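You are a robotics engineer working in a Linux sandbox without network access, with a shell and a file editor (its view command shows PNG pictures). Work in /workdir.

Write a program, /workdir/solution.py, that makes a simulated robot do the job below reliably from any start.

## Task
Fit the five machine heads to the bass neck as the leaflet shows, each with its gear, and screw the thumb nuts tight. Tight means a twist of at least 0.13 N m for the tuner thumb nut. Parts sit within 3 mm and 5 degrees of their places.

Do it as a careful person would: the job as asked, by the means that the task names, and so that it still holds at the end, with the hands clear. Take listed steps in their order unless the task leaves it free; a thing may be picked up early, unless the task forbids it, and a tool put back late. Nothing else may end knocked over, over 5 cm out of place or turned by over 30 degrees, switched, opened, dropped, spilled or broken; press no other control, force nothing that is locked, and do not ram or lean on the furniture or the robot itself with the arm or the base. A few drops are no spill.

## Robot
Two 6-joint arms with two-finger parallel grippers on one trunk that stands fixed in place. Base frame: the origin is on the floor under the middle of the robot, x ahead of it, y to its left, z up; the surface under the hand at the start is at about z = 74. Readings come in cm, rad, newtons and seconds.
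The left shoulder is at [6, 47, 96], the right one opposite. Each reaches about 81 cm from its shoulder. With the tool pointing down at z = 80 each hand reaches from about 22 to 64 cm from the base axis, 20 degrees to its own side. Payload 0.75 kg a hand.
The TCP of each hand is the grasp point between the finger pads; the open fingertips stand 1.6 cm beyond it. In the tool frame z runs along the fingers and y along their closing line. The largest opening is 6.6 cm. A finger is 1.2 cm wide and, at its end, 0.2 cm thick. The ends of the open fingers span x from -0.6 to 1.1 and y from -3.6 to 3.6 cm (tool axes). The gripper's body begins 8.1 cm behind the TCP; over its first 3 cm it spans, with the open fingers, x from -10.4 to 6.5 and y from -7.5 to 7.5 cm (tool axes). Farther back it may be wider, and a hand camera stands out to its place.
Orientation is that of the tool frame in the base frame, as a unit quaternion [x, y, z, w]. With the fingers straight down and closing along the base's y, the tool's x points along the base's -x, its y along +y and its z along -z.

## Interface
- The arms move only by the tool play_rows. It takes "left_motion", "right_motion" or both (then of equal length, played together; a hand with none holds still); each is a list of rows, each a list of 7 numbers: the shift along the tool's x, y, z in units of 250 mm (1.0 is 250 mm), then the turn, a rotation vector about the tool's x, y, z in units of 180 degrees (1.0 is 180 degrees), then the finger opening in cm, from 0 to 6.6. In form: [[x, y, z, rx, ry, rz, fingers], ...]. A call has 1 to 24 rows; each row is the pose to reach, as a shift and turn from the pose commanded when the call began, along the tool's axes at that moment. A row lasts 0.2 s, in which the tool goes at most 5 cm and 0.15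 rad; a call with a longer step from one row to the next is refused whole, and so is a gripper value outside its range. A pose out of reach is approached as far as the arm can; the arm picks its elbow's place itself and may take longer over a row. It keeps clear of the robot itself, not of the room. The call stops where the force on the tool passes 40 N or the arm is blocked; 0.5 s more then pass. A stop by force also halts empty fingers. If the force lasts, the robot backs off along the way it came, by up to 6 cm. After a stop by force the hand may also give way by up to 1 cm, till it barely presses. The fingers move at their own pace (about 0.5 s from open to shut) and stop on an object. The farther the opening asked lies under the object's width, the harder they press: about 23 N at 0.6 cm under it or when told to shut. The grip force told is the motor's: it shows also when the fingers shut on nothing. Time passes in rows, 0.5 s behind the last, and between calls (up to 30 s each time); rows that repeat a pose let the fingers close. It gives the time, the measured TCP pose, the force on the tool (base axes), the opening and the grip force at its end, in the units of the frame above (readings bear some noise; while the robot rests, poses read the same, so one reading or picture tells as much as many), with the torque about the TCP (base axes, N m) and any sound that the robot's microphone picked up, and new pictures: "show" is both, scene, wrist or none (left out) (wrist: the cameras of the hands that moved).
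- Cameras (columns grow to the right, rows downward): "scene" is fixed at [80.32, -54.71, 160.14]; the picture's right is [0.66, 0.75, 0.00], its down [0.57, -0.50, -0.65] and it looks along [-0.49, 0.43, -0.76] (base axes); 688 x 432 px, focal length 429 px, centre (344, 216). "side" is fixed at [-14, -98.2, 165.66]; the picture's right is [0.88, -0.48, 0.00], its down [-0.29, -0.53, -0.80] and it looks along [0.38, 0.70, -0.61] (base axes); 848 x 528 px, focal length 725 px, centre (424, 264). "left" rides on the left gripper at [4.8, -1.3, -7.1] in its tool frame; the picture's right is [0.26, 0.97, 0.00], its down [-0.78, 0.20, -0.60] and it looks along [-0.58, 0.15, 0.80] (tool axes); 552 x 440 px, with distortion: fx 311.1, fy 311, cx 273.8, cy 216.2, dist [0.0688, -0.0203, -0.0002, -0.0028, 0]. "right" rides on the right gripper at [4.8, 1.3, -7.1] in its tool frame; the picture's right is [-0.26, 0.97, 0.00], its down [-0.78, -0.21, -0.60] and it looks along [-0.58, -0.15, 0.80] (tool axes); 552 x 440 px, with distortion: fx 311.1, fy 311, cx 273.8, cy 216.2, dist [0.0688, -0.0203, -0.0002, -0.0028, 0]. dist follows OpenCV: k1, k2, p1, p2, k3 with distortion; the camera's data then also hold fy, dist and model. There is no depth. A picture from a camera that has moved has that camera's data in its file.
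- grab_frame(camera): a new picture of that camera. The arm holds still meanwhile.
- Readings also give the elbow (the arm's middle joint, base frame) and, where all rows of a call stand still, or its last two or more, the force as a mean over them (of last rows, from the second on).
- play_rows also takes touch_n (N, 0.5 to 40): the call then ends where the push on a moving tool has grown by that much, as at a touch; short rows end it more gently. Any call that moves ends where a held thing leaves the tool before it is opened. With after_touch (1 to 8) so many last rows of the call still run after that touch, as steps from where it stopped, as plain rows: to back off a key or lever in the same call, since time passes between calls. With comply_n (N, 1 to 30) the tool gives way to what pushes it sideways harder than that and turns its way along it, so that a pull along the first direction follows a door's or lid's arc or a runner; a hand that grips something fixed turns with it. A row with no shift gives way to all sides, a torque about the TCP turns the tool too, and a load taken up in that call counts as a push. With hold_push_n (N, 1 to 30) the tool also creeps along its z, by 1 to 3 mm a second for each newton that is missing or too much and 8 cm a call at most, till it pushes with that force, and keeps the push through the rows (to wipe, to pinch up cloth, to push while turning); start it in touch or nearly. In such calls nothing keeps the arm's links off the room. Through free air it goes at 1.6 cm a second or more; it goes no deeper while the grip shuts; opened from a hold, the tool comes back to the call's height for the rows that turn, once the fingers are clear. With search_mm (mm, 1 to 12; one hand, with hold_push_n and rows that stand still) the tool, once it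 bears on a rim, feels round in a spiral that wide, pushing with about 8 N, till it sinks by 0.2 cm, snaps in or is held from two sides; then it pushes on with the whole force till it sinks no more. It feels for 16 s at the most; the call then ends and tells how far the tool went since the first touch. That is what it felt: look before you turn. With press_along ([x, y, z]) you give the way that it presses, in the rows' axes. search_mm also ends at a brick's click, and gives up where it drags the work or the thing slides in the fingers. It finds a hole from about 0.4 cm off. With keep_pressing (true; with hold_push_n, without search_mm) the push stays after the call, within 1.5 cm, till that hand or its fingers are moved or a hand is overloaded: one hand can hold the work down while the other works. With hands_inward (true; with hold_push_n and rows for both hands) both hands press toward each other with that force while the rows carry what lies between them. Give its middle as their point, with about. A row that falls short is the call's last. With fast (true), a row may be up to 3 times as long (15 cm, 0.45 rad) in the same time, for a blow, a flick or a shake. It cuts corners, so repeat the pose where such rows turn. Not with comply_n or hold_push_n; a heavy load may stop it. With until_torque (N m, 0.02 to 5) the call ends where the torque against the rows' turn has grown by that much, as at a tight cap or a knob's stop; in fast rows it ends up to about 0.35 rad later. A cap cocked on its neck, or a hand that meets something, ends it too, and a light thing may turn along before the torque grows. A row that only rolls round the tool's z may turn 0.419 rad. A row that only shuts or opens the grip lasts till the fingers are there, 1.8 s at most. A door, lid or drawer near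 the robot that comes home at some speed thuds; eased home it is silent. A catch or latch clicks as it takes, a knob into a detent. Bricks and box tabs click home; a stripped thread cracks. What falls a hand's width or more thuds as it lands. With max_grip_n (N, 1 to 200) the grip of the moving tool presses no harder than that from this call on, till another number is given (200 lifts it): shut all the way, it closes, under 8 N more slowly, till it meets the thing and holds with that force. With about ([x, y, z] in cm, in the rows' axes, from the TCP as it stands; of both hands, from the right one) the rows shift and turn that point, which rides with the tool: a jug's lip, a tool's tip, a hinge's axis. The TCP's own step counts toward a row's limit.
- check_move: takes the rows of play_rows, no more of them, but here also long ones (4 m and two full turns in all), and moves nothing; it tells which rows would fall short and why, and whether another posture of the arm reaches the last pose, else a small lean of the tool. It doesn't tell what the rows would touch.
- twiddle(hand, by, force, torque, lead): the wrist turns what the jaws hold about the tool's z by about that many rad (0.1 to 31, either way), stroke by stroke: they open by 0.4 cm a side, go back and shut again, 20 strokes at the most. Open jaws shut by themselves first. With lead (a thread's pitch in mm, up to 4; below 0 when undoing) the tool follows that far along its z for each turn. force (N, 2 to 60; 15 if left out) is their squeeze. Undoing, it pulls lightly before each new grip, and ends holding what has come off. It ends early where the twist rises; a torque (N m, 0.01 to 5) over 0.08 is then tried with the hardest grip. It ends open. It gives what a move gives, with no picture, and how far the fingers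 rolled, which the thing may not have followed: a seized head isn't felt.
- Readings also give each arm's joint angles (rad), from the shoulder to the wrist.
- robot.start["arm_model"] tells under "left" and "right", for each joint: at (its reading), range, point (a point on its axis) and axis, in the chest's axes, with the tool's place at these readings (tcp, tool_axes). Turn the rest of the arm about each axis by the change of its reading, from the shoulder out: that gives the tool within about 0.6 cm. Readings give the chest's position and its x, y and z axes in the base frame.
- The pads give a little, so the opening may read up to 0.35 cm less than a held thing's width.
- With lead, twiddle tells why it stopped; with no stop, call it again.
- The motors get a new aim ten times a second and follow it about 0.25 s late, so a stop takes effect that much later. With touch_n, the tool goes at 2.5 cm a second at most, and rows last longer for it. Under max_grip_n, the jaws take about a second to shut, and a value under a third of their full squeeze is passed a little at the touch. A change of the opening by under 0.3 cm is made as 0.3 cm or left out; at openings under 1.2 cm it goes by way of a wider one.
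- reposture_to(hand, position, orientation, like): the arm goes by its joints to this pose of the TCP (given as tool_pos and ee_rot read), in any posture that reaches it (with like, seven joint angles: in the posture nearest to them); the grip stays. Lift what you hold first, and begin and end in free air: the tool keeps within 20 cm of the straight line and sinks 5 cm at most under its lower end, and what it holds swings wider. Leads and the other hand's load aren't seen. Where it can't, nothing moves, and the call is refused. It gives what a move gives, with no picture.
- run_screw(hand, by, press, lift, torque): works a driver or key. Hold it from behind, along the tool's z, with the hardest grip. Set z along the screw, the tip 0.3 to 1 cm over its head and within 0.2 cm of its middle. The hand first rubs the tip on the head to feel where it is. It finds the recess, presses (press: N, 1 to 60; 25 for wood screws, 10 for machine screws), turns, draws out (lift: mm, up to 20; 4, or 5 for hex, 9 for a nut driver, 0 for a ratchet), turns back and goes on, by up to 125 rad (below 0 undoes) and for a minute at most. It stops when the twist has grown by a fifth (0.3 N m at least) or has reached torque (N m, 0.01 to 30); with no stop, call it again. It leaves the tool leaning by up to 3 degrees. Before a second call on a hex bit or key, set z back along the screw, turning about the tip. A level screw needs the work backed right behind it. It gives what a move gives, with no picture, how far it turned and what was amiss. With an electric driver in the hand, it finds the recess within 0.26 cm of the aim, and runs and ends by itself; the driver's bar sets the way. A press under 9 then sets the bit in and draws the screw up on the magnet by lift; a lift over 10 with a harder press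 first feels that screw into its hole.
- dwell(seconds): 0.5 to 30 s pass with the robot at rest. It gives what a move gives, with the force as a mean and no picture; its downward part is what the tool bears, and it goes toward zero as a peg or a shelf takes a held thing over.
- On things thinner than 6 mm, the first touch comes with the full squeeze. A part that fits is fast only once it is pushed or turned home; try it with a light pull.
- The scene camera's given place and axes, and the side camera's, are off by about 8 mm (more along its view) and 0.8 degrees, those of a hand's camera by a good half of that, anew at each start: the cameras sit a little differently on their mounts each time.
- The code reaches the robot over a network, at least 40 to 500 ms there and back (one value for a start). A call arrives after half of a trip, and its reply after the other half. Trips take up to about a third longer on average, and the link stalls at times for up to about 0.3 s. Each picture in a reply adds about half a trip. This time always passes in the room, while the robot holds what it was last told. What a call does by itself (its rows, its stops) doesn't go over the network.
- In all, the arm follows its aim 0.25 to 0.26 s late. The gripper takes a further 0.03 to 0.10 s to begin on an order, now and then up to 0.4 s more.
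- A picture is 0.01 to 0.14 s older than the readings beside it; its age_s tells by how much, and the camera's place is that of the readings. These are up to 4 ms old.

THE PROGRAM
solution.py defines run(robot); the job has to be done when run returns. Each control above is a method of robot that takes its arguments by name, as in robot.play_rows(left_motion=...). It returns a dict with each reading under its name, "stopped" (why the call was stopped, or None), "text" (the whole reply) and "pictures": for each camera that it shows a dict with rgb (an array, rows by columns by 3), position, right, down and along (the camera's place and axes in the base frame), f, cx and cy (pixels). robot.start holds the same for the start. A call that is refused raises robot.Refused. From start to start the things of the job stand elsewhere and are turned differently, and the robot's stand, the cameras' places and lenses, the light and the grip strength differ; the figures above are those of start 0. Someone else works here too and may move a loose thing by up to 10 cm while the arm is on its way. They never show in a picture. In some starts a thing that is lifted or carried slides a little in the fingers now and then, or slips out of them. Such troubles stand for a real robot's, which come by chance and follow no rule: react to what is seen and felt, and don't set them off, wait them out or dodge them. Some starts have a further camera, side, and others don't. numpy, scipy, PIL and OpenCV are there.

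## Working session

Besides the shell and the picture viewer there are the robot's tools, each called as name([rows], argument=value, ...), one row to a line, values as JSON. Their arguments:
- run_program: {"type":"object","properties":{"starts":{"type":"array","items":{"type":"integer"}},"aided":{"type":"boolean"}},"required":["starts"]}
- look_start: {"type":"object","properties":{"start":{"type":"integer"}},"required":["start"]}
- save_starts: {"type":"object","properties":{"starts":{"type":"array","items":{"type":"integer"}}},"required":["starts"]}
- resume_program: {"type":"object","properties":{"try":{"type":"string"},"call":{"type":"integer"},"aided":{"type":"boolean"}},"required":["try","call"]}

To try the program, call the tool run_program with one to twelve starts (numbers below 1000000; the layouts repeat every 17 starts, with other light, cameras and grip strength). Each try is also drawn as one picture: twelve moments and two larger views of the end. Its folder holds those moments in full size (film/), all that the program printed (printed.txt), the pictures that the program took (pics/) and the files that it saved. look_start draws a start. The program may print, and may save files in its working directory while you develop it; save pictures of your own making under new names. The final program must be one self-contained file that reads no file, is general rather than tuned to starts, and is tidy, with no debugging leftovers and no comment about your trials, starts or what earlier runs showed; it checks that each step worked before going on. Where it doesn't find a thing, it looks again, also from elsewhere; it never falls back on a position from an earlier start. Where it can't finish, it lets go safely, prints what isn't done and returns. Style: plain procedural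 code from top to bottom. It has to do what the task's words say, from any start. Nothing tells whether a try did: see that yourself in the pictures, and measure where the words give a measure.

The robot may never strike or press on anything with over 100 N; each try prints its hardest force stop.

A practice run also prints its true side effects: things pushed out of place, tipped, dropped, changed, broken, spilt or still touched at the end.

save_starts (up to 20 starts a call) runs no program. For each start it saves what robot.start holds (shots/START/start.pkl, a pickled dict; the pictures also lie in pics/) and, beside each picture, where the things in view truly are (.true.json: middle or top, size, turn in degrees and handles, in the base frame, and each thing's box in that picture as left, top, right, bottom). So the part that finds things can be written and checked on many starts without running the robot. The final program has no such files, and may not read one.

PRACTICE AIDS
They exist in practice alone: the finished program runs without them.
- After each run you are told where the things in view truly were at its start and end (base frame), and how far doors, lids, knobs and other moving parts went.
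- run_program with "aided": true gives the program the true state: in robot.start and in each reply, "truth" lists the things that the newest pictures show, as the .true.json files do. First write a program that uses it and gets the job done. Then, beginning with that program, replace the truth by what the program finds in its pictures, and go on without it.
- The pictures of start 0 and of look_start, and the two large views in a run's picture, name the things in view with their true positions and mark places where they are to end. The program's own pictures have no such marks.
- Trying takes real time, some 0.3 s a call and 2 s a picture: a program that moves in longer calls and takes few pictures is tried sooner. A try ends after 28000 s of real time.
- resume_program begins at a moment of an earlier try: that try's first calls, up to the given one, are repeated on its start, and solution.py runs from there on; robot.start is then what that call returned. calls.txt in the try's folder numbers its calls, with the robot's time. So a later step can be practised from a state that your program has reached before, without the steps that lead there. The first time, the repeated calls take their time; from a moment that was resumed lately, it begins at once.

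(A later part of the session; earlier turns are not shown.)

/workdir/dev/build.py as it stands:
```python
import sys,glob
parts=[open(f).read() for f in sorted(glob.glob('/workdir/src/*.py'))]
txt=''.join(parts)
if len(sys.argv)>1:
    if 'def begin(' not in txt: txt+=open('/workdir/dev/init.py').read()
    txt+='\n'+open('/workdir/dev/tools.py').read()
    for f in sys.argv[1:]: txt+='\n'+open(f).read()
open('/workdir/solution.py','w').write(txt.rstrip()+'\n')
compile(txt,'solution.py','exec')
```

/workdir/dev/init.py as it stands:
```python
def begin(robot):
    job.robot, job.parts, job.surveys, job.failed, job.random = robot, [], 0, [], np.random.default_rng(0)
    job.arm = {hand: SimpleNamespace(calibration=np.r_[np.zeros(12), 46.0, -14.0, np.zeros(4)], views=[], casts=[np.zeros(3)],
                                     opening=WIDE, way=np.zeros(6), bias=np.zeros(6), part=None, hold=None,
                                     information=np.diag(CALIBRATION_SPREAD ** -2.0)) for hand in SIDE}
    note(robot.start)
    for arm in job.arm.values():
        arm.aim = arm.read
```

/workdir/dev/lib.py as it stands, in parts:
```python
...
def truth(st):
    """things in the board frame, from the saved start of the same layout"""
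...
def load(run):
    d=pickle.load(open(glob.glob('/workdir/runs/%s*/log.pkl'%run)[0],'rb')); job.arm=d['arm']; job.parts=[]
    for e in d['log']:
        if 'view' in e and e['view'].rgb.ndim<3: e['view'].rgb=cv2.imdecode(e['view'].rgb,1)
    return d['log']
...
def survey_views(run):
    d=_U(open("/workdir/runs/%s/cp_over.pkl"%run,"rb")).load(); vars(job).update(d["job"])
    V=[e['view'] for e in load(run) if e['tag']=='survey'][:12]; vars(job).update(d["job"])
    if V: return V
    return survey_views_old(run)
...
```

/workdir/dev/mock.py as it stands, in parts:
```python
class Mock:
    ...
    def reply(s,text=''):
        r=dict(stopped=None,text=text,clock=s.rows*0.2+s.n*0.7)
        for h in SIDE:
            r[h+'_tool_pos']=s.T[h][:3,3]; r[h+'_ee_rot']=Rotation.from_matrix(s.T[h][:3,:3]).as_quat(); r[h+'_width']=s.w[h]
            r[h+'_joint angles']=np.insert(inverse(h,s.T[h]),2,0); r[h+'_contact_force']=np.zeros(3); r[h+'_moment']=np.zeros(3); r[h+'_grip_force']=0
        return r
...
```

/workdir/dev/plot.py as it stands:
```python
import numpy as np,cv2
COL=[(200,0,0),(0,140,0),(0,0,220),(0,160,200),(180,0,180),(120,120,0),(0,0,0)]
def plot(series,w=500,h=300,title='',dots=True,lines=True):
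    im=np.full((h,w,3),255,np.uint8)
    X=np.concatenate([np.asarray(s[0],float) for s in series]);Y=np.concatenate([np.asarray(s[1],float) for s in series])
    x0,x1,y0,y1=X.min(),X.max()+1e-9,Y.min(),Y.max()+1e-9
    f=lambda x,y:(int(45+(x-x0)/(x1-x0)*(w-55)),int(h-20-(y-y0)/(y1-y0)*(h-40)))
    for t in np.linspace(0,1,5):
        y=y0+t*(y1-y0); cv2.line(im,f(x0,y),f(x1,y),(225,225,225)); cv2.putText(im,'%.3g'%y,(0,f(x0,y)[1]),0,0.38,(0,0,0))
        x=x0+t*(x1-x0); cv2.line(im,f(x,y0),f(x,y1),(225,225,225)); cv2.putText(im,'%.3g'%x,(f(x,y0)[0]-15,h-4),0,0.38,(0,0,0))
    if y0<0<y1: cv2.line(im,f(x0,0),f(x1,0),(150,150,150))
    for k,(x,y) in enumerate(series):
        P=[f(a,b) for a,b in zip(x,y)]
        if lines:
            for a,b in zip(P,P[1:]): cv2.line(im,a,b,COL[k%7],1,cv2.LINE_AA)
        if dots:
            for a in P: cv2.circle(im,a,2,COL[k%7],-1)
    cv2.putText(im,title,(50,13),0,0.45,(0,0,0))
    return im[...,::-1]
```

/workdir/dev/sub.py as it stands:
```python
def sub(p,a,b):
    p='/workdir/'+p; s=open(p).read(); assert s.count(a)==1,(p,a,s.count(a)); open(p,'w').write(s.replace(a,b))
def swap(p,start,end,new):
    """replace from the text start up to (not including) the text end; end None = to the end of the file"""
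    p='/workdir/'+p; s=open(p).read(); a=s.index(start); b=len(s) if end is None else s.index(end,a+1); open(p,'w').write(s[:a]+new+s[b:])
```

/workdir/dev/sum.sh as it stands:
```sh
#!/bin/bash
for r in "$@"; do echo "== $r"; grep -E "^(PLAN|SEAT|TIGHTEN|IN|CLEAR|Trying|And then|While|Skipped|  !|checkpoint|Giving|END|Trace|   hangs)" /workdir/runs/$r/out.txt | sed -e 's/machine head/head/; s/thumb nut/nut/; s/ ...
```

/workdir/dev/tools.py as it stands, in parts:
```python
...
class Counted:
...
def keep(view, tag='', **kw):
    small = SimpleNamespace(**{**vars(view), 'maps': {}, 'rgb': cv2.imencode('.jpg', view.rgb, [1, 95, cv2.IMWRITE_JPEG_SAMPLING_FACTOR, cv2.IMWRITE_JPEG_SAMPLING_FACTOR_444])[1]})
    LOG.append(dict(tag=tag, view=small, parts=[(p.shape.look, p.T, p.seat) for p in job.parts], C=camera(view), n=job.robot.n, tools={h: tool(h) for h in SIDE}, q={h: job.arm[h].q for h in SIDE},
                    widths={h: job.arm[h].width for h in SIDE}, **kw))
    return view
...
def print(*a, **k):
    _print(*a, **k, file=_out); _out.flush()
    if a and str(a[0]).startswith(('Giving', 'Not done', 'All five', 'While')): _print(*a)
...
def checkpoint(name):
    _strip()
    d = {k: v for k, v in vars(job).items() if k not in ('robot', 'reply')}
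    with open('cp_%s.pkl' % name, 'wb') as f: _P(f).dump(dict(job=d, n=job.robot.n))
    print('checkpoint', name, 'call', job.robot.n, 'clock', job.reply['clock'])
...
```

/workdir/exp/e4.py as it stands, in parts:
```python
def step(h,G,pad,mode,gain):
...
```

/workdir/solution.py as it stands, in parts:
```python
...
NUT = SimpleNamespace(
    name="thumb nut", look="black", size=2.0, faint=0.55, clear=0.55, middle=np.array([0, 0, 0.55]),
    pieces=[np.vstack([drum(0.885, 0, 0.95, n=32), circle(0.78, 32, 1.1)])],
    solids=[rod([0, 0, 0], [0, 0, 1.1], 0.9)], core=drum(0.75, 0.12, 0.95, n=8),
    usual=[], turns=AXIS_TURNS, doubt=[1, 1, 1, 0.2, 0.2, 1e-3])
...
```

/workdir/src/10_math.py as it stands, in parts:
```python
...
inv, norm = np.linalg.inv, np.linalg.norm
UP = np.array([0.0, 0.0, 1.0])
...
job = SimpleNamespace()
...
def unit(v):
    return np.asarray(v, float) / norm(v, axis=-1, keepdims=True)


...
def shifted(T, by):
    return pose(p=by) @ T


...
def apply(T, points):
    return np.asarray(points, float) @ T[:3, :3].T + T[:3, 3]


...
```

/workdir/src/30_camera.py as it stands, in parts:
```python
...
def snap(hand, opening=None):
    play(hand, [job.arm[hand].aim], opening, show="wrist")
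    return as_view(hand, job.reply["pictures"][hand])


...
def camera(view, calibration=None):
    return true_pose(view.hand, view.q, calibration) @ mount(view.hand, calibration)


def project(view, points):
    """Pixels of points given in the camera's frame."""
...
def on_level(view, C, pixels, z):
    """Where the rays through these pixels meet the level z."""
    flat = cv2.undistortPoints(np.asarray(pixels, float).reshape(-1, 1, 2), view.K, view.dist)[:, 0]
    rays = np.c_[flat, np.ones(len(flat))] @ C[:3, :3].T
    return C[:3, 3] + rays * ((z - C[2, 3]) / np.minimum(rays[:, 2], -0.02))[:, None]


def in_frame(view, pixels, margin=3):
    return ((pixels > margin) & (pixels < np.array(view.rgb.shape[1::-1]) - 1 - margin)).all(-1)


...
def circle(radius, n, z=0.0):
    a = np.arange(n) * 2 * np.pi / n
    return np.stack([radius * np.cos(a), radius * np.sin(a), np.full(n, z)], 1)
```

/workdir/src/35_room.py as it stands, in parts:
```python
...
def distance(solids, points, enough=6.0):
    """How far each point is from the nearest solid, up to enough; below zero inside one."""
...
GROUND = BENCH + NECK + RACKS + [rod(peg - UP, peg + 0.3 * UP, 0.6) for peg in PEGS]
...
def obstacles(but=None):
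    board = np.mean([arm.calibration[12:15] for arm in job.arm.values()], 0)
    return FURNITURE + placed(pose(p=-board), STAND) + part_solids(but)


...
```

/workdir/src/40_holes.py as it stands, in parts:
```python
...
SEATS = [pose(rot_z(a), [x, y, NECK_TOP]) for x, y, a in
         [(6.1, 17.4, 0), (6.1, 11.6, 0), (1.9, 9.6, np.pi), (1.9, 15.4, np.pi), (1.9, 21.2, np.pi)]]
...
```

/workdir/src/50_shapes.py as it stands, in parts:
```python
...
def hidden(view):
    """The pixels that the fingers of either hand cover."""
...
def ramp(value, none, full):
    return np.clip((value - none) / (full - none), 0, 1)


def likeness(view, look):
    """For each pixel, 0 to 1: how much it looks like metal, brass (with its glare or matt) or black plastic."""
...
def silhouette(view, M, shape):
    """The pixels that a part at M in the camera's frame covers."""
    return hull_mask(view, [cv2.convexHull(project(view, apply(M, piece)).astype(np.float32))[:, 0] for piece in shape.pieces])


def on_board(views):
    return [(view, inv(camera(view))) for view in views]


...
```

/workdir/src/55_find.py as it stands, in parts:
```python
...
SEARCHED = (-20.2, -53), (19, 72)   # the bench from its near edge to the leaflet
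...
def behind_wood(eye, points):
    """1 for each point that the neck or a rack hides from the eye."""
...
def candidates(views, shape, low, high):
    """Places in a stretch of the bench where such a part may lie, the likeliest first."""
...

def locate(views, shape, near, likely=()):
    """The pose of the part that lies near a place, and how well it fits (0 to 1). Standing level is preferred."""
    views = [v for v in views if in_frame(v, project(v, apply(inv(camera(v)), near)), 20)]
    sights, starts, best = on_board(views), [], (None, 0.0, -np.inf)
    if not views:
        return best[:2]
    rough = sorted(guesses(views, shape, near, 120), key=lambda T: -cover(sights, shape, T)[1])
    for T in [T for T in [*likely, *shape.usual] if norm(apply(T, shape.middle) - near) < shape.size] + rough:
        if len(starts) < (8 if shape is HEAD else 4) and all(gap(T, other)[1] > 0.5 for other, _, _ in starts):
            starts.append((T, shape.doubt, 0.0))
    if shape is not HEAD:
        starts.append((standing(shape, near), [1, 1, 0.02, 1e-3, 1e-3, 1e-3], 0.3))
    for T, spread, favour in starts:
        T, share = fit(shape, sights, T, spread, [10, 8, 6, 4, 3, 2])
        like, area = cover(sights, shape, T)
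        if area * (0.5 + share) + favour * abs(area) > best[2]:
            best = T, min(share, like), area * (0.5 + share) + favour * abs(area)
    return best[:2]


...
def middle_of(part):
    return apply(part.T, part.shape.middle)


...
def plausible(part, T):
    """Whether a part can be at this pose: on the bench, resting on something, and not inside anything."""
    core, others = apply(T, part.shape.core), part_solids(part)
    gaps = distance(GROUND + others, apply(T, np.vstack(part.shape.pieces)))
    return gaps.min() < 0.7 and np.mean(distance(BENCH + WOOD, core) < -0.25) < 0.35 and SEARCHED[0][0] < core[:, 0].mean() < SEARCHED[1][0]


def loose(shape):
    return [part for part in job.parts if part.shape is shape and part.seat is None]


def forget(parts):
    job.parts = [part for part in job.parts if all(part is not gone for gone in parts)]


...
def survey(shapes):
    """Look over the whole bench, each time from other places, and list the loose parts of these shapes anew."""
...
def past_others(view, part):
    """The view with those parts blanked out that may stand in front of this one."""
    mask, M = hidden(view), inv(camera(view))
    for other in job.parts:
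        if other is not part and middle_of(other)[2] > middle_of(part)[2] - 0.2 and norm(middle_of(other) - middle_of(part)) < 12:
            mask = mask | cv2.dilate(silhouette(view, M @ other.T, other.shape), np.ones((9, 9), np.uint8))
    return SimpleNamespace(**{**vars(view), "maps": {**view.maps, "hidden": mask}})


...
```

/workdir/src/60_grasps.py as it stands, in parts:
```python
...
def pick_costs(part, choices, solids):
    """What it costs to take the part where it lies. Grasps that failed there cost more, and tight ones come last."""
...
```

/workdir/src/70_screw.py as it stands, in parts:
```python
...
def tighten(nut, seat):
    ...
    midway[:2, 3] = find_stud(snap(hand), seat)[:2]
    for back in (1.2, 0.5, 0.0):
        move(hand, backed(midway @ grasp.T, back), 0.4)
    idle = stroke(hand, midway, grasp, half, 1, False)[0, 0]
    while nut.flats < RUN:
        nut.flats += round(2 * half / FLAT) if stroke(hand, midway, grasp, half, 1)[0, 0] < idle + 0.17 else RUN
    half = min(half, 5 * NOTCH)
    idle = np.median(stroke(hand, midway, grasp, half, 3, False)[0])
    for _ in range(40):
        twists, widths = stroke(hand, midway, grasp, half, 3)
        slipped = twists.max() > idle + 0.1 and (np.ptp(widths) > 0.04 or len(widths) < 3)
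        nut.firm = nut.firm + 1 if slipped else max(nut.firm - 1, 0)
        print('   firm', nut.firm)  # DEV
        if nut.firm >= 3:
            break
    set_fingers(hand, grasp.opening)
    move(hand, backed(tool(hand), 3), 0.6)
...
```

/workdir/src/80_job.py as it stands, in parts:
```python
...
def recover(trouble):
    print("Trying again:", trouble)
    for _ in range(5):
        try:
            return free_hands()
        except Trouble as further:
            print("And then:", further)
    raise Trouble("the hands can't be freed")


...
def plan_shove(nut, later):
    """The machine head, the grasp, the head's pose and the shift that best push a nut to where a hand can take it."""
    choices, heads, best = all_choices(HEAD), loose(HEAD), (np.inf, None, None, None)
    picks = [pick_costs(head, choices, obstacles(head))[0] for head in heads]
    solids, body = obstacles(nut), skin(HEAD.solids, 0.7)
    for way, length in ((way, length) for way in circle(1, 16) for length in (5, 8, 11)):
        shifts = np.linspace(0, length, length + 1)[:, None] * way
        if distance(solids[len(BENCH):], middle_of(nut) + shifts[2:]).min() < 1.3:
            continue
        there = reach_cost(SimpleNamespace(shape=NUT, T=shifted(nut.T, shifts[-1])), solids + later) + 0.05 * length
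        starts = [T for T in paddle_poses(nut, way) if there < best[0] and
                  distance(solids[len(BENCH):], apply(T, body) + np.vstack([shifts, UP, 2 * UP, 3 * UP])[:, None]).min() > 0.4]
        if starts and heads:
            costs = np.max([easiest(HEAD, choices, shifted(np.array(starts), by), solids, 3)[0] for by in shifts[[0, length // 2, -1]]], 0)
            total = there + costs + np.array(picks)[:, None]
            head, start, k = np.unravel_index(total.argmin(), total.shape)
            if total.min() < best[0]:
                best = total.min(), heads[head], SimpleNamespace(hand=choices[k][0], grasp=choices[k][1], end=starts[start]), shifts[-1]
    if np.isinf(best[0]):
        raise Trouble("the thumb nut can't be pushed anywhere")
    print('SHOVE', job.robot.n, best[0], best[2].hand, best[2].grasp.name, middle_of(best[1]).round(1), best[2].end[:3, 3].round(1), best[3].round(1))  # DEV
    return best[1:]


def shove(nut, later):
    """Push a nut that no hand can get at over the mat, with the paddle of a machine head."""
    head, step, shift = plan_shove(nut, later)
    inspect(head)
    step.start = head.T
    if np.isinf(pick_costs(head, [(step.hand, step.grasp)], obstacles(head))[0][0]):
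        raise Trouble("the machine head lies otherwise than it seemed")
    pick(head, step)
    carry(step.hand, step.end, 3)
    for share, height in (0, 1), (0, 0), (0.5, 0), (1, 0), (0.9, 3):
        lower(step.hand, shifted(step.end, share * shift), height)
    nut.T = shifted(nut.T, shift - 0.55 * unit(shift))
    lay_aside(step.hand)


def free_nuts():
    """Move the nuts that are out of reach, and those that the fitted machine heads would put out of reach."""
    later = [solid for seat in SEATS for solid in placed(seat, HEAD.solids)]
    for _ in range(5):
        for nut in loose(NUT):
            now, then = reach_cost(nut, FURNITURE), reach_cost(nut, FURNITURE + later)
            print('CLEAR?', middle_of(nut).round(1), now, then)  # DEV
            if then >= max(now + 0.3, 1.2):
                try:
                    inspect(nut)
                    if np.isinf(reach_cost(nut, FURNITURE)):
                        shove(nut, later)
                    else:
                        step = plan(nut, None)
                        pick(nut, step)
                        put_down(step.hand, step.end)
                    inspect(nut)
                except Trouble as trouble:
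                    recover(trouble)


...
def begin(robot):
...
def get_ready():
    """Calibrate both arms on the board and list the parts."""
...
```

View /workdir/v/a.png

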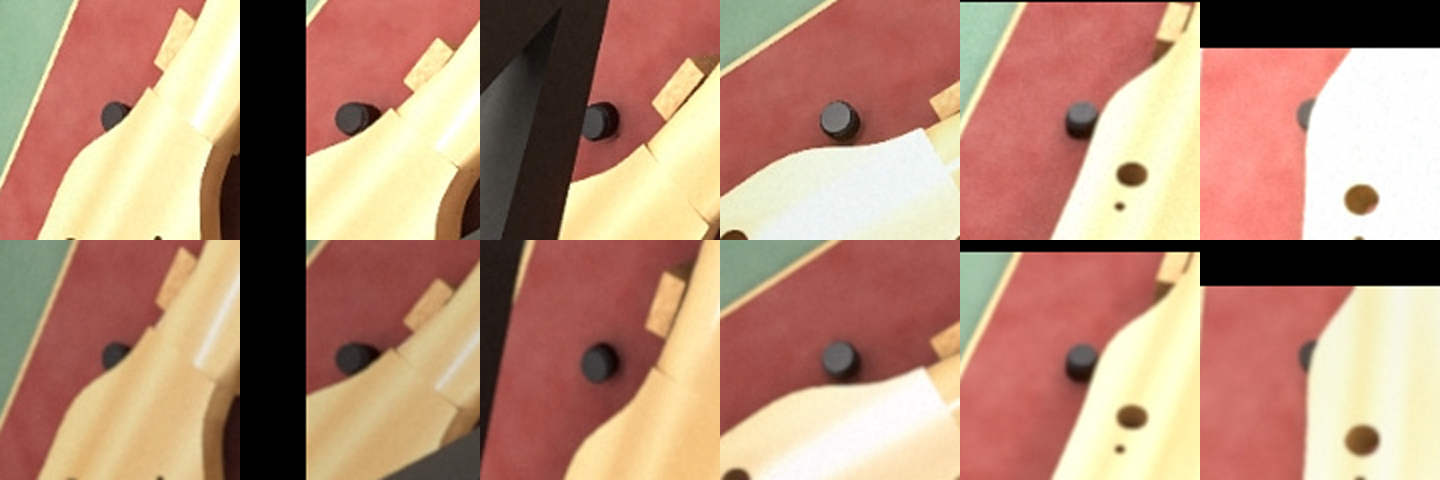

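```bash
cd /workdir; cat dev/par.sh; cat dev/t_survey.py; cat > dev/t_nutfeat.py <<'EOF'
exec(open('/workdir/dev/lib.py').read())
for run in sys.argv[2:]:
    V=survey_views(run); forget(loose(NUT)); st=int(run.split('start')[1]); tr=[c for c,_,_ in truth(st)[0]['black']]
    out=[]
    for p in candidates(V,NUT,*SEARCHED)[:14]:
        T,q=locate(V,NUT,p)
        if T is None or q<0.45: continue
        part=SimpleNamespace(shape=NUT,T=T)
        if not plausible(part,T): continue
        m=apply(T,NUT.middle); true=min(norm(m-c) for c in tr)<1
        P=apply(T,np.vstack(NUT.pieces)); low=P[P[:,2].argmin()]
        line=low-np.arange(-0.5,3,0.05)[:,None]*UP; under=np.arange(-0.5,3,0.05)[np.argmax(distance(GROUND,line)<0.01)]
        best=0
        for v,M in on_board(V):
            if not in_frame(v,project(v,apply(M,m)),20): continue
            s=silhouette(v,M@T,NUT); ring=cv2.dilate(s,np.ones((15,15),np.uint8))>cv2.dilate(s,np.ones((7,7),np.uint8))
            L=likeness(v,'black'); best=max(best,L[s>0].mean()-np.percentile(L[ring],75))
        out.append('%s q%.2f u%.2f t%.0f r%.2f'%('TRUE ' if true else 'false',q,under,np.degrees(np.arccos(abs(T[2,2]))),best))
    print(run,len([o for o in out if o[0]=='T'])); print('\n'.join('  '+o for o in out),flush=True)
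EOF
(python3 dev/t_nutfeat.py x 048_start29 048_start12 045_start1 045_start2 045_start3 045_start4 045_start6 > /tmp/f1 & python3 dev/t_nutfeat.py x 045_start7 045_start8 045_start9 045_start10 045_start11 045_start14 045_start15 > /tmp/f2; wait); cat /tmp/f1 /tmp/f2 | grep start | tr '\n' ';'; echo; cat /tmp/f1 /tmp/f2 | grep false | sort -k5 | tr '\n' ';'; echo; cat /tmp/f1 /tmp/f2 | grep TRUE | sort -k5 | head -12|  tr '\n' ';'; echo;  cat /tmp/f1 /tmp/f2 | grep TRUE | sort -k2 | head -12|  tr '\n' ';'
```

```text
#!/bin/bash
# usage: par.sh script arg prefix
export OMP_NUM_THREADS=1 OPENBLAS_NUM_THREADS=1
R=($(ls /workdir/runs | grep "^$3")); n=${#R[@]}; h=$(( (n+1)/2 ))
python3 /workdir/dev/$1 $2 ${R[@]:0:$h} > /tmp/a.txt 2>&1 &
python3 /workdir/dev/$1 $2 ${R[@]:$h} > /tmp/b.txt 2>&1; wait; cat /tmp/a.txt /tmp/b.txt
exec(open('/workdir/dev/lib.py').read())
shapes=[SH[k] for k in sys.argv[1].split(',')]
for run in sys.argv[2:]:
    st=int(run.split('start')[1])
    V=survey_views(run); t,B=truth(st); job.parts=[]; t0=time.time(); s=''
    for sh in shapes:
        list_parts(V,sh,(-23,-53),(21,72))
        P=loose(sh); r=3.0 if sh is HEAD else 0.8
        for p,_,_ in t[sh.look]:
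            near=[x for x in P if norm(middle_of(x)-p)<r]
            s+=' %.2f'%near[0].quality if near else ' MISS%s'%p.round(0)[:2]
        for x in P:
            if all(norm(middle_of(x)-p)>=r for p,_,_ in t[sh.look]): s+=' FALSE%s%.2f'%(middle_of(x).round(0),x.quality)
        s+=' |'
    print(st,s,'%.0fs'%(time.time()-t0),flush=True)
048_start29 5;048_start12 5;045_start1 0;045_start2 5;045_start3 5;045_start4 5;045_start6 5;045_start7 5;045_start8 5;045_start9 5;045_start10 5;045_start11 5;045_start14 5;045_start15 5;
  false q0.59 u1.80 t38 r0.00;  false q0.66 u0.45 t82 r0.04;  false q0.54 u0.70 t86 r0.12;  false q0.64 u0.50 t81 r0.18;  false q0.61 u0.40 t82 r0.20;  false q0.75 u0.70 t16 r0.35;  false q0.52 u1.15 t62 r0.45;  false q0.47 u-0.25 t62 r0.48;  false q0.47 u1.15 t81 r0.53;  false q0.64 u0.45 t81 r0.57;  false q0.64 u0.50 t81 r0.57;  false q0.45 u0.10 t81 r0.63;  false q0.47 u0.95 t79 r0.66;  false q0.66 u-0.30 t68 r0.66;  false q0.53 u-0.50 t73 r0.72;  false q0.56 u0.60 t71 r0.73;  false q0.74 u-0.00 t0 r0.80;  false q0.49 u-0.50 t75 r0.84;  false q0.66 u-0.00 t0 r0.87;  false q0.83 u-0.00 t0 r0.87;  false q0.67 u0.10 t83 r0.88;  false q0.50 u0.25 t59 r0.91;
  TRUE  q0.72 u-0.00 t0 r0.72;  TRUE  q0.73 u0.05 t0 r0.74;  TRUE  q0.74 u-0.00 t0 r0.75;  TRUE  q0.74 u-0.00 t0 r0.75;  TRUE  q0.74 u0.05 t0 r0.75;  TRUE  q0.75 u-0.00 t0 r0.75;  TRUE  q0.72 u0.05 t0 r0.76;  TRUE  q0.75 u-0.00 t0 r0.76;  TRUE  q0.76 u-0.00 t0 r0.76;  TRUE  q0.76 u-0.00 t0 r0.77;  TRUE  q0.76 u-0.00 t0 r0.77;  TRUE  q0.77 u-0.00 t0 r0.77;
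  TRUE  q0.55 u-0.35 t57 r0.84;  TRUE  q0.56 u-0.35 t53 r0.85;  TRUE  q0.64 u-0.00 t0 r0.86;  TRUE  q0.67 u-0.50 t73 r0.93;  TRUE  q0.68 u-0.00 t0 r0.83;  TRUE  q0.72 u-0.00 t0 r0.72;  TRUE  q0.72 u0.05 t0 r0.76;  TRUE  q0.73 u0.05 t0 r0.74;  TRUE  q0.73 u0.05 t0 r0.82;  TRUE  q0.74 u-0.00 t0 r0.75;  TRUE  q0.74 u-0.00 t0 r0.75;  TRUE  q0.74 u0.05 t0 r0.75;
```

```bash
cd /workdir; python3 - <<'EOF'
import sys; sys.path.insert(0,'dev')
from sub import sub, swap
F='src/55_find.py'
sub(F,'''    sights, starts, best = on_board(views), [], (None, 0.0, -np.inf)
''','''    unhindered = [v for v in views if behind_wood(camera(v)[:3, 3], near + circle(0.9, 12, -0.2)[None]).mean() < 0.1]
    views = unhindered if len(unhindered) > 1 else views
    sights, starts, best = on_board(views), [], (None, 0.0, -np.inf)
''')
sub(F,'''            best = T, min(share, like), area * (0.5 + share) + favour * abs(area)
    return best[:2]
''','''            best = T, min(share, like), area * (0.5 + share) + favour * abs(area)
    return best[0], best[1] * (ramp(contrast(sights, best[0]), 0.2, 0.68) if shape is NUT else 1)
''')
sub(F,'''def locate(''','''def contrast(views, T):
    """How much blacker than most of its surroundings a nut at T is where that shows best. Shadows score low."""
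    best = 0.0
    for view, M in views:
        inside, like = silhouette(view, M @ T, NUT), likeness(view, NUT.look)
        around = cv2.dilate(inside, np.ones((15, 15), np.uint8)) > cv2.dilate(inside, np.ones((7, 7), np.uint8))
        if around.any():
            best = max(best, like[inside > 0].mean() - np.percentile(like[around], 75))
    return best


def locate(''')
sub('dev/lib.py',"glob.glob('/workdir/runs/%s*/log.pkl'%run)[0]","sorted(glob.glob('/workdir/runs/%s*/log.pkl'%run),key=len)[0]")
EOF
time dev/par.sh t_survey.py metal,brass,black 04[58]_; cat dev/t_inspect.py
```

```text
1  MISS[ 6. 52.] 0.81 0.83 0.91 0.78 | 0.93 0.91 0.85 0.83 0.93 | 0.79 0.81 0.79 0.80 0.75 | 54s
10  0.80 0.84 0.95 0.81 0.87 FALSE[14. 41. 80.]0.49 | 0.74 0.80 0.74 0.82 0.83 | 0.81 0.75 0.81 0.79 0.75 | 57s
11  0.90 0.80 0.88 0.90 0.90 | 0.82 0.84 0.84 0.94 0.91 | 0.75 0.78 0.80 0.81 0.81 | 53s
14  0.88 0.85 0.89 0.93 0.96 FALSE[14. 41. 82.]0.45 | 0.95 0.88 1.01 0.98 0.93 | 0.79 0.85 0.82 0.74 0.80 | 53s
15  0.91 0.78 0.87 0.91 0.88 FALSE[-20.  60.  78.]0.40 | 0.83 0.83 0.87 0.88 0.86 | 0.77 0.78 0.82 0.78 0.85 | 51s
2  0.87 0.85 0.81 0.88 0.84 | 0.85 0.92 MISS[ -6. -15.] 0.91 0.93 FALSE[11. 42. 79.]0.59 | 0.81 0.81 0.78 0.72 MISS[ -0. -29.] | 44s
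3  0.88 1.01 1.01 0.82 0.87 | 0.94 MISS[-6. -9.] 0.87 0.88 0.98 | 0.83 0.89 0.83 0.85 0.91 | 52s
4  0.92 0.88 MISS[-14.  20.] 0.83 MISS[-14.  38.] FALSE[-19.  34.  77.]0.40 | MISS[-6. -4.] 0.81 0.78 0.88 0.80 FALSE[  5. -44.  80.]0.54 | 0.78 0.85 0.76 0.73 0.80 | 48s
6  0.89 0.66 0.86 0.92 0.79 | 0.74 0.81 0.83 0.87 0.92 | 0.75 0.85 0.88 0.85 0.77 | 54s
7  0.92 0.97 0.89 0.92 0.87 FALSE[  4. -18.  77.]0.48 | MISS[-6. -4.] 0.77 0.81 0.81 0.82 | 0.79 0.84 MISS[  0. -17.] 0.86 0.74 | 54s
8  0.93 0.86 0.91 0.88 0.94 | 0.94 0.91 0.94 0.95 0.95 | 0.85 0.77 0.81 0.74 0.79 | 50s
9  0.89 0.75 1.00 0.87 0.83 FALSE[ 7. 20. 79.]0.39 | 0.89 0.73 0.92 0.88 0.90 | 0.80 0.81 0.76 MISS[  8. -15.] 0.85 FALSE[ 2. -3. 76.]0.79 | 56s
12  0.88 0.83 0.65 0.87 0.90 | 0.86 0.82 0.87 0.79 0.77 | 0.78 0.77 0.78 0.76 0.78 | 49s
29  0.90 0.72 MISS[-18.  33.] 0.82 0.89 FALSE[11. 34. 80.]0.42 FALSE[  6. -13.  77.]0.49 | 0.81 0.79 0.69 0.82 0.82 | 0.82 0.76 0.76 0.79 0.81 | 55s
exec(open('/workdir/dev/lib.py').read())
for run in sys.argv[2:]:
    st=int(run.split('start')[1]); t,B=truth(st)
    d=pickle.load(open('/workdir/runs/%s/log.pkl'%run,'rb')); job.arm=d['arm']; G={}
    for e in d['log']:
        if e['tag']=='inspect' and e['shape'] in sys.argv[1].split(',') and 'H' in e: G.setdefault(e['n'],[]).append(e)
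    for n,es in list(G.items())[:14]:
        sh=SH[es[0]['shape']]; V=[e['view'] for e in es]
        for v in V: v.rgb=cv2.imdecode(v.rgb,1)
        job.parts=[SimpleNamespace(shape=SH[a],T=T,seat=s) for a,T,s in es[0]['parts']]
        me=min((p for p in job.parts if p.shape is sh),key=lambda p:norm(middle_of(p)-apply(es[0]['H'],sh.middle)))
        T,q=locate(V,sh,middle_of(me),[me.T])
        if T is None: print(st,n,'none'); continue
        m=apply(T,sh.middle); p=min((p for p,_,_ in t[sh.look]),key=lambda p:norm(p-m)); T=right_way_up(V,sh,T)
        print(st,n,sh.look,m.round(1),'off',(m-p).round(2) if norm(m-p)<3 else '-','tilt %.0f'%np.degrees(np.arccos(T[2,2].clip(-1,1))),'q %.2f'%q,'vs old %.2f %.0f'%(norm(m-apply(es[0]['H'],sh.middle)),np.degrees(np.arccos(abs(T[:3,2]@es[0]['H'][:3,2]).clip(0,1)))),'' if plausible(me,T) else 'IMPLAUSIBLE',flush=True)
real	6m12.838s
user	12m10.584s
sys	0m5.329s
```

```bash
cd /workdir; python3 - <<'EOF'
import sys; sys.path.insert(0,'dev')
from sub import sub, swap
F='src/55_find.py'
sub(F,'''    unhindered = [v for v in views if behind_wood(camera(v)[:3, 3], near + circle(0.9, 12, -0.2)[None]).mean() < 0.1]
    views = unhindered if len(unhindered) > 1 else views
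''','''    views = [past_wood(view, near[2]) for view in views] if shape is NUT else views
''')
sub(F,'''def contrast(''','''def blanked(view, mask):
    return SimpleNamespace(**{**vars(view), "maps": {**view.maps, "hidden": mask | hidden(view)}})


def past_wood(view, z):
    """The view with the wood blanked out where it hides the level z."""
    C, (rows, columns) = camera(view), view.rgb.shape[:2]
    pixels = np.stack(np.meshgrid(np.arange(1, columns, 3), np.arange(1, rows, 3)), -1)
    behind = behind_wood(C[:3, 3], on_level(view, C, pixels, z).reshape(*pixels.shape[:2], 3))
    return blanked(view, (cv2.resize(behind, None, fx=3, fy=3)[:rows, :columns] > 0.9).astype(np.uint8))


def contrast(''')
sub(F,'''    return SimpleNamespace(**{**vars(view), "maps": {**view.maps, "hidden": mask}})
''','''    return blanked(view, mask)
''')
EOF
time dev/par.sh t_survey.py black 04[58]_
```

```text
1  0.79 0.81 0.79 0.80 0.75 | 13s
10  0.81 0.75 0.81 0.79 0.75 | 14s
11  0.75 0.78 0.80 0.81 0.81 | 15s
14  0.79 0.85 0.82 0.74 0.80 | 13s
15  0.77 0.78 0.82 0.78 0.84 | 15s
2  0.78 0.81 0.78 0.72 0.79 | 17s
3  0.83 0.89 0.83 0.85 0.91 | 15s
4  0.78 0.85 0.76 0.73 0.80 | 12s
6  0.75 0.85 0.77 0.85 0.77 | 13s
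7  0.79 0.84 0.84 0.86 0.74 | 14s
8  0.83 0.77 0.81 0.74 0.79 | 12s
9  0.74 0.81 0.76 0.72 0.85 | 15s
12  0.78 0.66 0.78 0.76 0.78 | 16s
29  0.82 0.65 0.76 0.79 0.81 | 15s
real	1m47.359s
user	3m26.994s
sys	0m3.185s
```

```bash
cd /workdir; python3 - <<'EOF'
import sys; sys.path.insert(0,'dev')
from sub import sub, swap
F='src/55_find.py'; J='src/80_job.py'
sub(F,"(cv2.resize(behind, None, fx=3, fy=3)[:rows, :columns] > 0.9)","(cv2.resize(behind, (columns, rows)) > 0.9)")
sub(J,"picks = [pick_costs(head, choices, obstacles(head))[0] for head in heads]","picks = [pick_costs(head, choices, obstacles(head))[0] + 3 * (1 - head.quality) for head in heads]")
sub(J,'''    for _ in range(5):
        for nut in loose(NUT):
''','''    for attempt in range(6):
        if attempt % 2 == 0 and len(loose(NUT)) < len(SEATS):
            survey([NUT])
        for nut in loose(NUT):
''')
sub(J,"            print('CLEAR?', middle_of(nut).round(1), now, then)  # DEV\n            if then >= max(now + 0.3, 1.2):\n","            if then >= max(now + 0.3, 1.2):\n                print('CLEAR?', middle_of(nut).round(1), now, then)  # DEV\n")
sub('src/70_screw.py',"for _ in range(40):","for _ in range(120):")
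sub(J,"    nut.T = shifted(nut.T, shift - 0.55 * unit(shift))\n","        keep(snap(step.hand), 'shove', held=job.arm[step.hand].hold, shape='metal')  # DEV\n    nut.T = shifted(nut.T, shift - 0.55 * unit(shift))\n")
EOF
sed -i 's/|CLEAR|/|CLEAR|SHOVE|/' dev/sum.sh
cat > exp/e25.py <<'EOF'
@guarded
def run(robot):
    begin(Counted(robot)); get_ready(); checkpoint('over'); free_nuts()
    print('END', job.robot.n, job.reply['clock'], 'cpu', _time.process_time())
EOF
python3 dev/build.py exp/e25.py
```

```text
(no output)
```

run_program(starts=[29,46])

```text
start 29: the program ran to its end; ended at 297 s after 125 calls; force stops 0; side effects: none; picture: runs/049_start29/film.png
truly, at the start (base frame, cm): machine head middle [69.2, 42.3, 75.2], turned 17.0 degrees; tuner gear middle [51.9, -21.0, 76.4], turned -90.0 degrees; machine head middle [48.4, 9.7, 76.5], turned 156.0 degrees; tuner gear middle [51.9, -26.6, 76.4], turned -90.0 degrees; machine head middle [39.7, 15.3, 75.8], turned 133.0 degrees; tuner gear middle [51.9, -32.2, 76.4], turned -90.0 degrees; machine head middle [52.9, 37.4, 75.2], turned 47.0 degrees; tuner gear middle [51.9, -37.8, 76.4], turned -90.0 degrees; machine head middle [43.4, 25.4, 75.7], turned 58.0 degrees; tuner gear middle [51.9, -43.4, 76.4], turned -90.0 degrees; tuner thumb nut middle [41.8, -30.8, 75.8], turned -133.0 degrees; tuner thumb nut middle [68.3, -12.0, 75.8], turned 106.0 degrees; tuner thumb nut middle [55.8, -23.3, 75.8], turned -131.0 degrees; tuner thumb nut middle [42.6, -35.2, 75.8], turned -13.0 degrees; tuner thumb nut middle [44.7, -48.7, 75.8], turned -107.0 degrees; neck work board middle [58.1, -17.5, 76.3], turned -90.0 degrees
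truly, at the end (base frame, cm): machine head middle [69.2, 42.3, 75.2], turned 17.0 degrees; tuner gear middle [51.9, -21.0, 76.4], turned -90.0 degrees; machine head middle [46.1, -12.1, 76.5], turned -154.0 degrees; tuner gear middle [51.9, -26.6, 76.4], turned -90.0 degrees; machine head middle [39.7, 15.3, 75.8], turned 133.0 degrees; tuner gear middle [51.9, -32.2, 76.4], turned -90.0 degrees; machine head middle [52.9, 37.4, 75.2], turned 47.0 degrees; tuner gear middle [51.9, -37.8, 76.4], turned -90.0 degrees; machine head middle [43.4, 25.4, 75.7], turned 58.0 degrees; tuner gear middle [51.9, -43.4, 76.4], turned -90.0 degrees; tuner thumb nut middle [41.8, -30.8, 75.8], turned -133.0 degrees; tuner thumb nut middle [68.4, -22.2, 75.8], turned 112.0 degrees; tuner thumb nut middle [55.8, -23.3, 75.8], turned -131.0 degrees; tuner thumb nut middle [42.6, -35.2, 75.8], turned -13.0 degrees; tuner thumb nut middle [44.7, -48.7, 75.8], turned -107.0 degrees; bass neck middle [61.8, -30.9, 77.9], turned -90.0 degrees

start 46: the program ran to its end; ended at 330 s after 126 calls; force stops 0; side effects: none; picture: runs/049_start46/film.png
truly, at the start (base frame, cm): machine head middle [69.2, 42.3, 75.2], turned 17.0 degrees; tuner gear middle [51.9, -21.0, 76.4], turned -90.0 degrees; machine head middle [48.4, 9.6, 76.5], turned 156.0 degrees; tuner gear middle [51.9, -26.6, 76.4], turned -90.0 degrees; machine head middle [39.7, 15.3, 75.8], turned 133.0 degrees; tuner gear middle [51.9, -32.2, 76.4], turned -90.0 degrees; machine head middle [52.9, 37.4, 75.2], turned 47.0 degrees; tuner gear middle [51.9, -37.8, 76.4], turned -90.0 degrees; machine head middle [43.5, 25.4, 75.7], turned 58.0 degrees; tuner gear middle [51.9, -43.4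, 76.4], turned -90.0 degrees; tuner thumb nut middle [41.8, -30.8, 75.8], turned -133.0 degrees; tuner thumb nut middle [68.3, -12.0, 75.8], turned 106.0 degrees; tuner thumb nut middle [55.8, -23.3, 75.8], turned -131.0 degrees; tuner thumb nut middle [42.6, -35.2, 75.8], turned -13.0 degrees; tuner thumb nut middle [44.7, -48.7, 75.8], turned -107.0 degrees; neck work board middle [58.1, -17.5, 76.3], turned -90.0 degrees
truly, at the end (base frame, cm): machine head middle [69.2, 42.3, 75.2], turned 17.0 degrees; tuner gear middle [51.9, -21.0, 76.4], turned -90.0 degrees; machine head middle [46.2, -12.1, 76.5], turned -158.0 degrees; tuner gear middle [51.9, -26.6, 76.4], turned -90.0 degrees; machine head middle [39.7, 15.3, 75.8], turned 133.0 degrees; tuner gear middle [51.9, -32.2, 76.4], turned -90.0 degrees; machine head middle [52.9, 37.4, 75.2], turned 47.0 degrees; tuner gear middle [51.9, -37.8, 76.4], turned -90.0 degrees; machine head middle [43.5, 25.4, 75.7], turned 58.0 degrees; tuner gear middle [51.9, -43.4, 76.4], turned -90.0 degrees; tuner thumb nut middle [41.8, -30.8, 75.8], turned -133.0 degrees; tuner thumb nut middle [68.6, -22.0, 75.8], turned 116.0 degrees; tuner thumb nut middle [55.8, -23.3, 75.8], turned -131.0 degrees; tuner thumb nut middle [42.6, -35.2, 75.8], turned -13.0 degrees; tuner thumb nut middle [44.7, -48.7, 75.8], turned -107.0 degrees; bass neck middle [61.8, -30.9, 77.9], turned -90.0 degrees
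```

```bash
cd /workdir && mkdir -p old/src8 && cp src/*.py old/src8/ && wc -l src/*.py && cat dev/build.py && cat exp/full.py && cat dev/sum.sh && grep -n "# DEV" src/*.py | wc -l
```

```text
  100 src/10_math.py
  169 src/20_arm.py
   80 src/30_camera.py
  220 src/35_room.py
  116 src/40_holes.py
   90 src/45_survey.py
  174 src/50_shapes.py
  237 src/55_find.py
  219 src/60_grasps.py
  279 src/65_handle.py
   89 src/70_screw.py
  287 src/80_job.py
 2060 total
import sys,glob
parts=[open(f).read() for f in sorted(glob.glob('/workdir/src/*.py'))]
txt=''.join(parts)
if len(sys.argv)>1:
    if 'def begin(' not in txt: txt+=open('/workdir/dev/init.py').read()
    txt+='\n'+open('/workdir/dev/tools.py').read()
    for f in sys.argv[1:]: txt+='\n'+open(f).read()
open('/workdir/solution.py','w').write(txt.rstrip()+'\n')
compile(txt,'solution.py','exec')
_run = run
@guarded
def run(robot):
    _run(Counted(robot))
    print('END', job.robot.n, job.reply['clock'], 'cpu', _time.process_time())
#!/bin/bash
for r in "$@"; do echo "== $r"; grep -E "^(PLAN|SEAT|TIGHTEN|IN|CLEAR|SHOVE|Trying|And then|While|Skipped|  !|checkpoint|Giving|END|Trace|   hangs)" /workdir/runs/$r/out.txt | sed -e 's/machine head/head/; s/thumb nut/nut/; s/  */ /g; s/\.0 / /g' | cut -c1-140; done
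30
```

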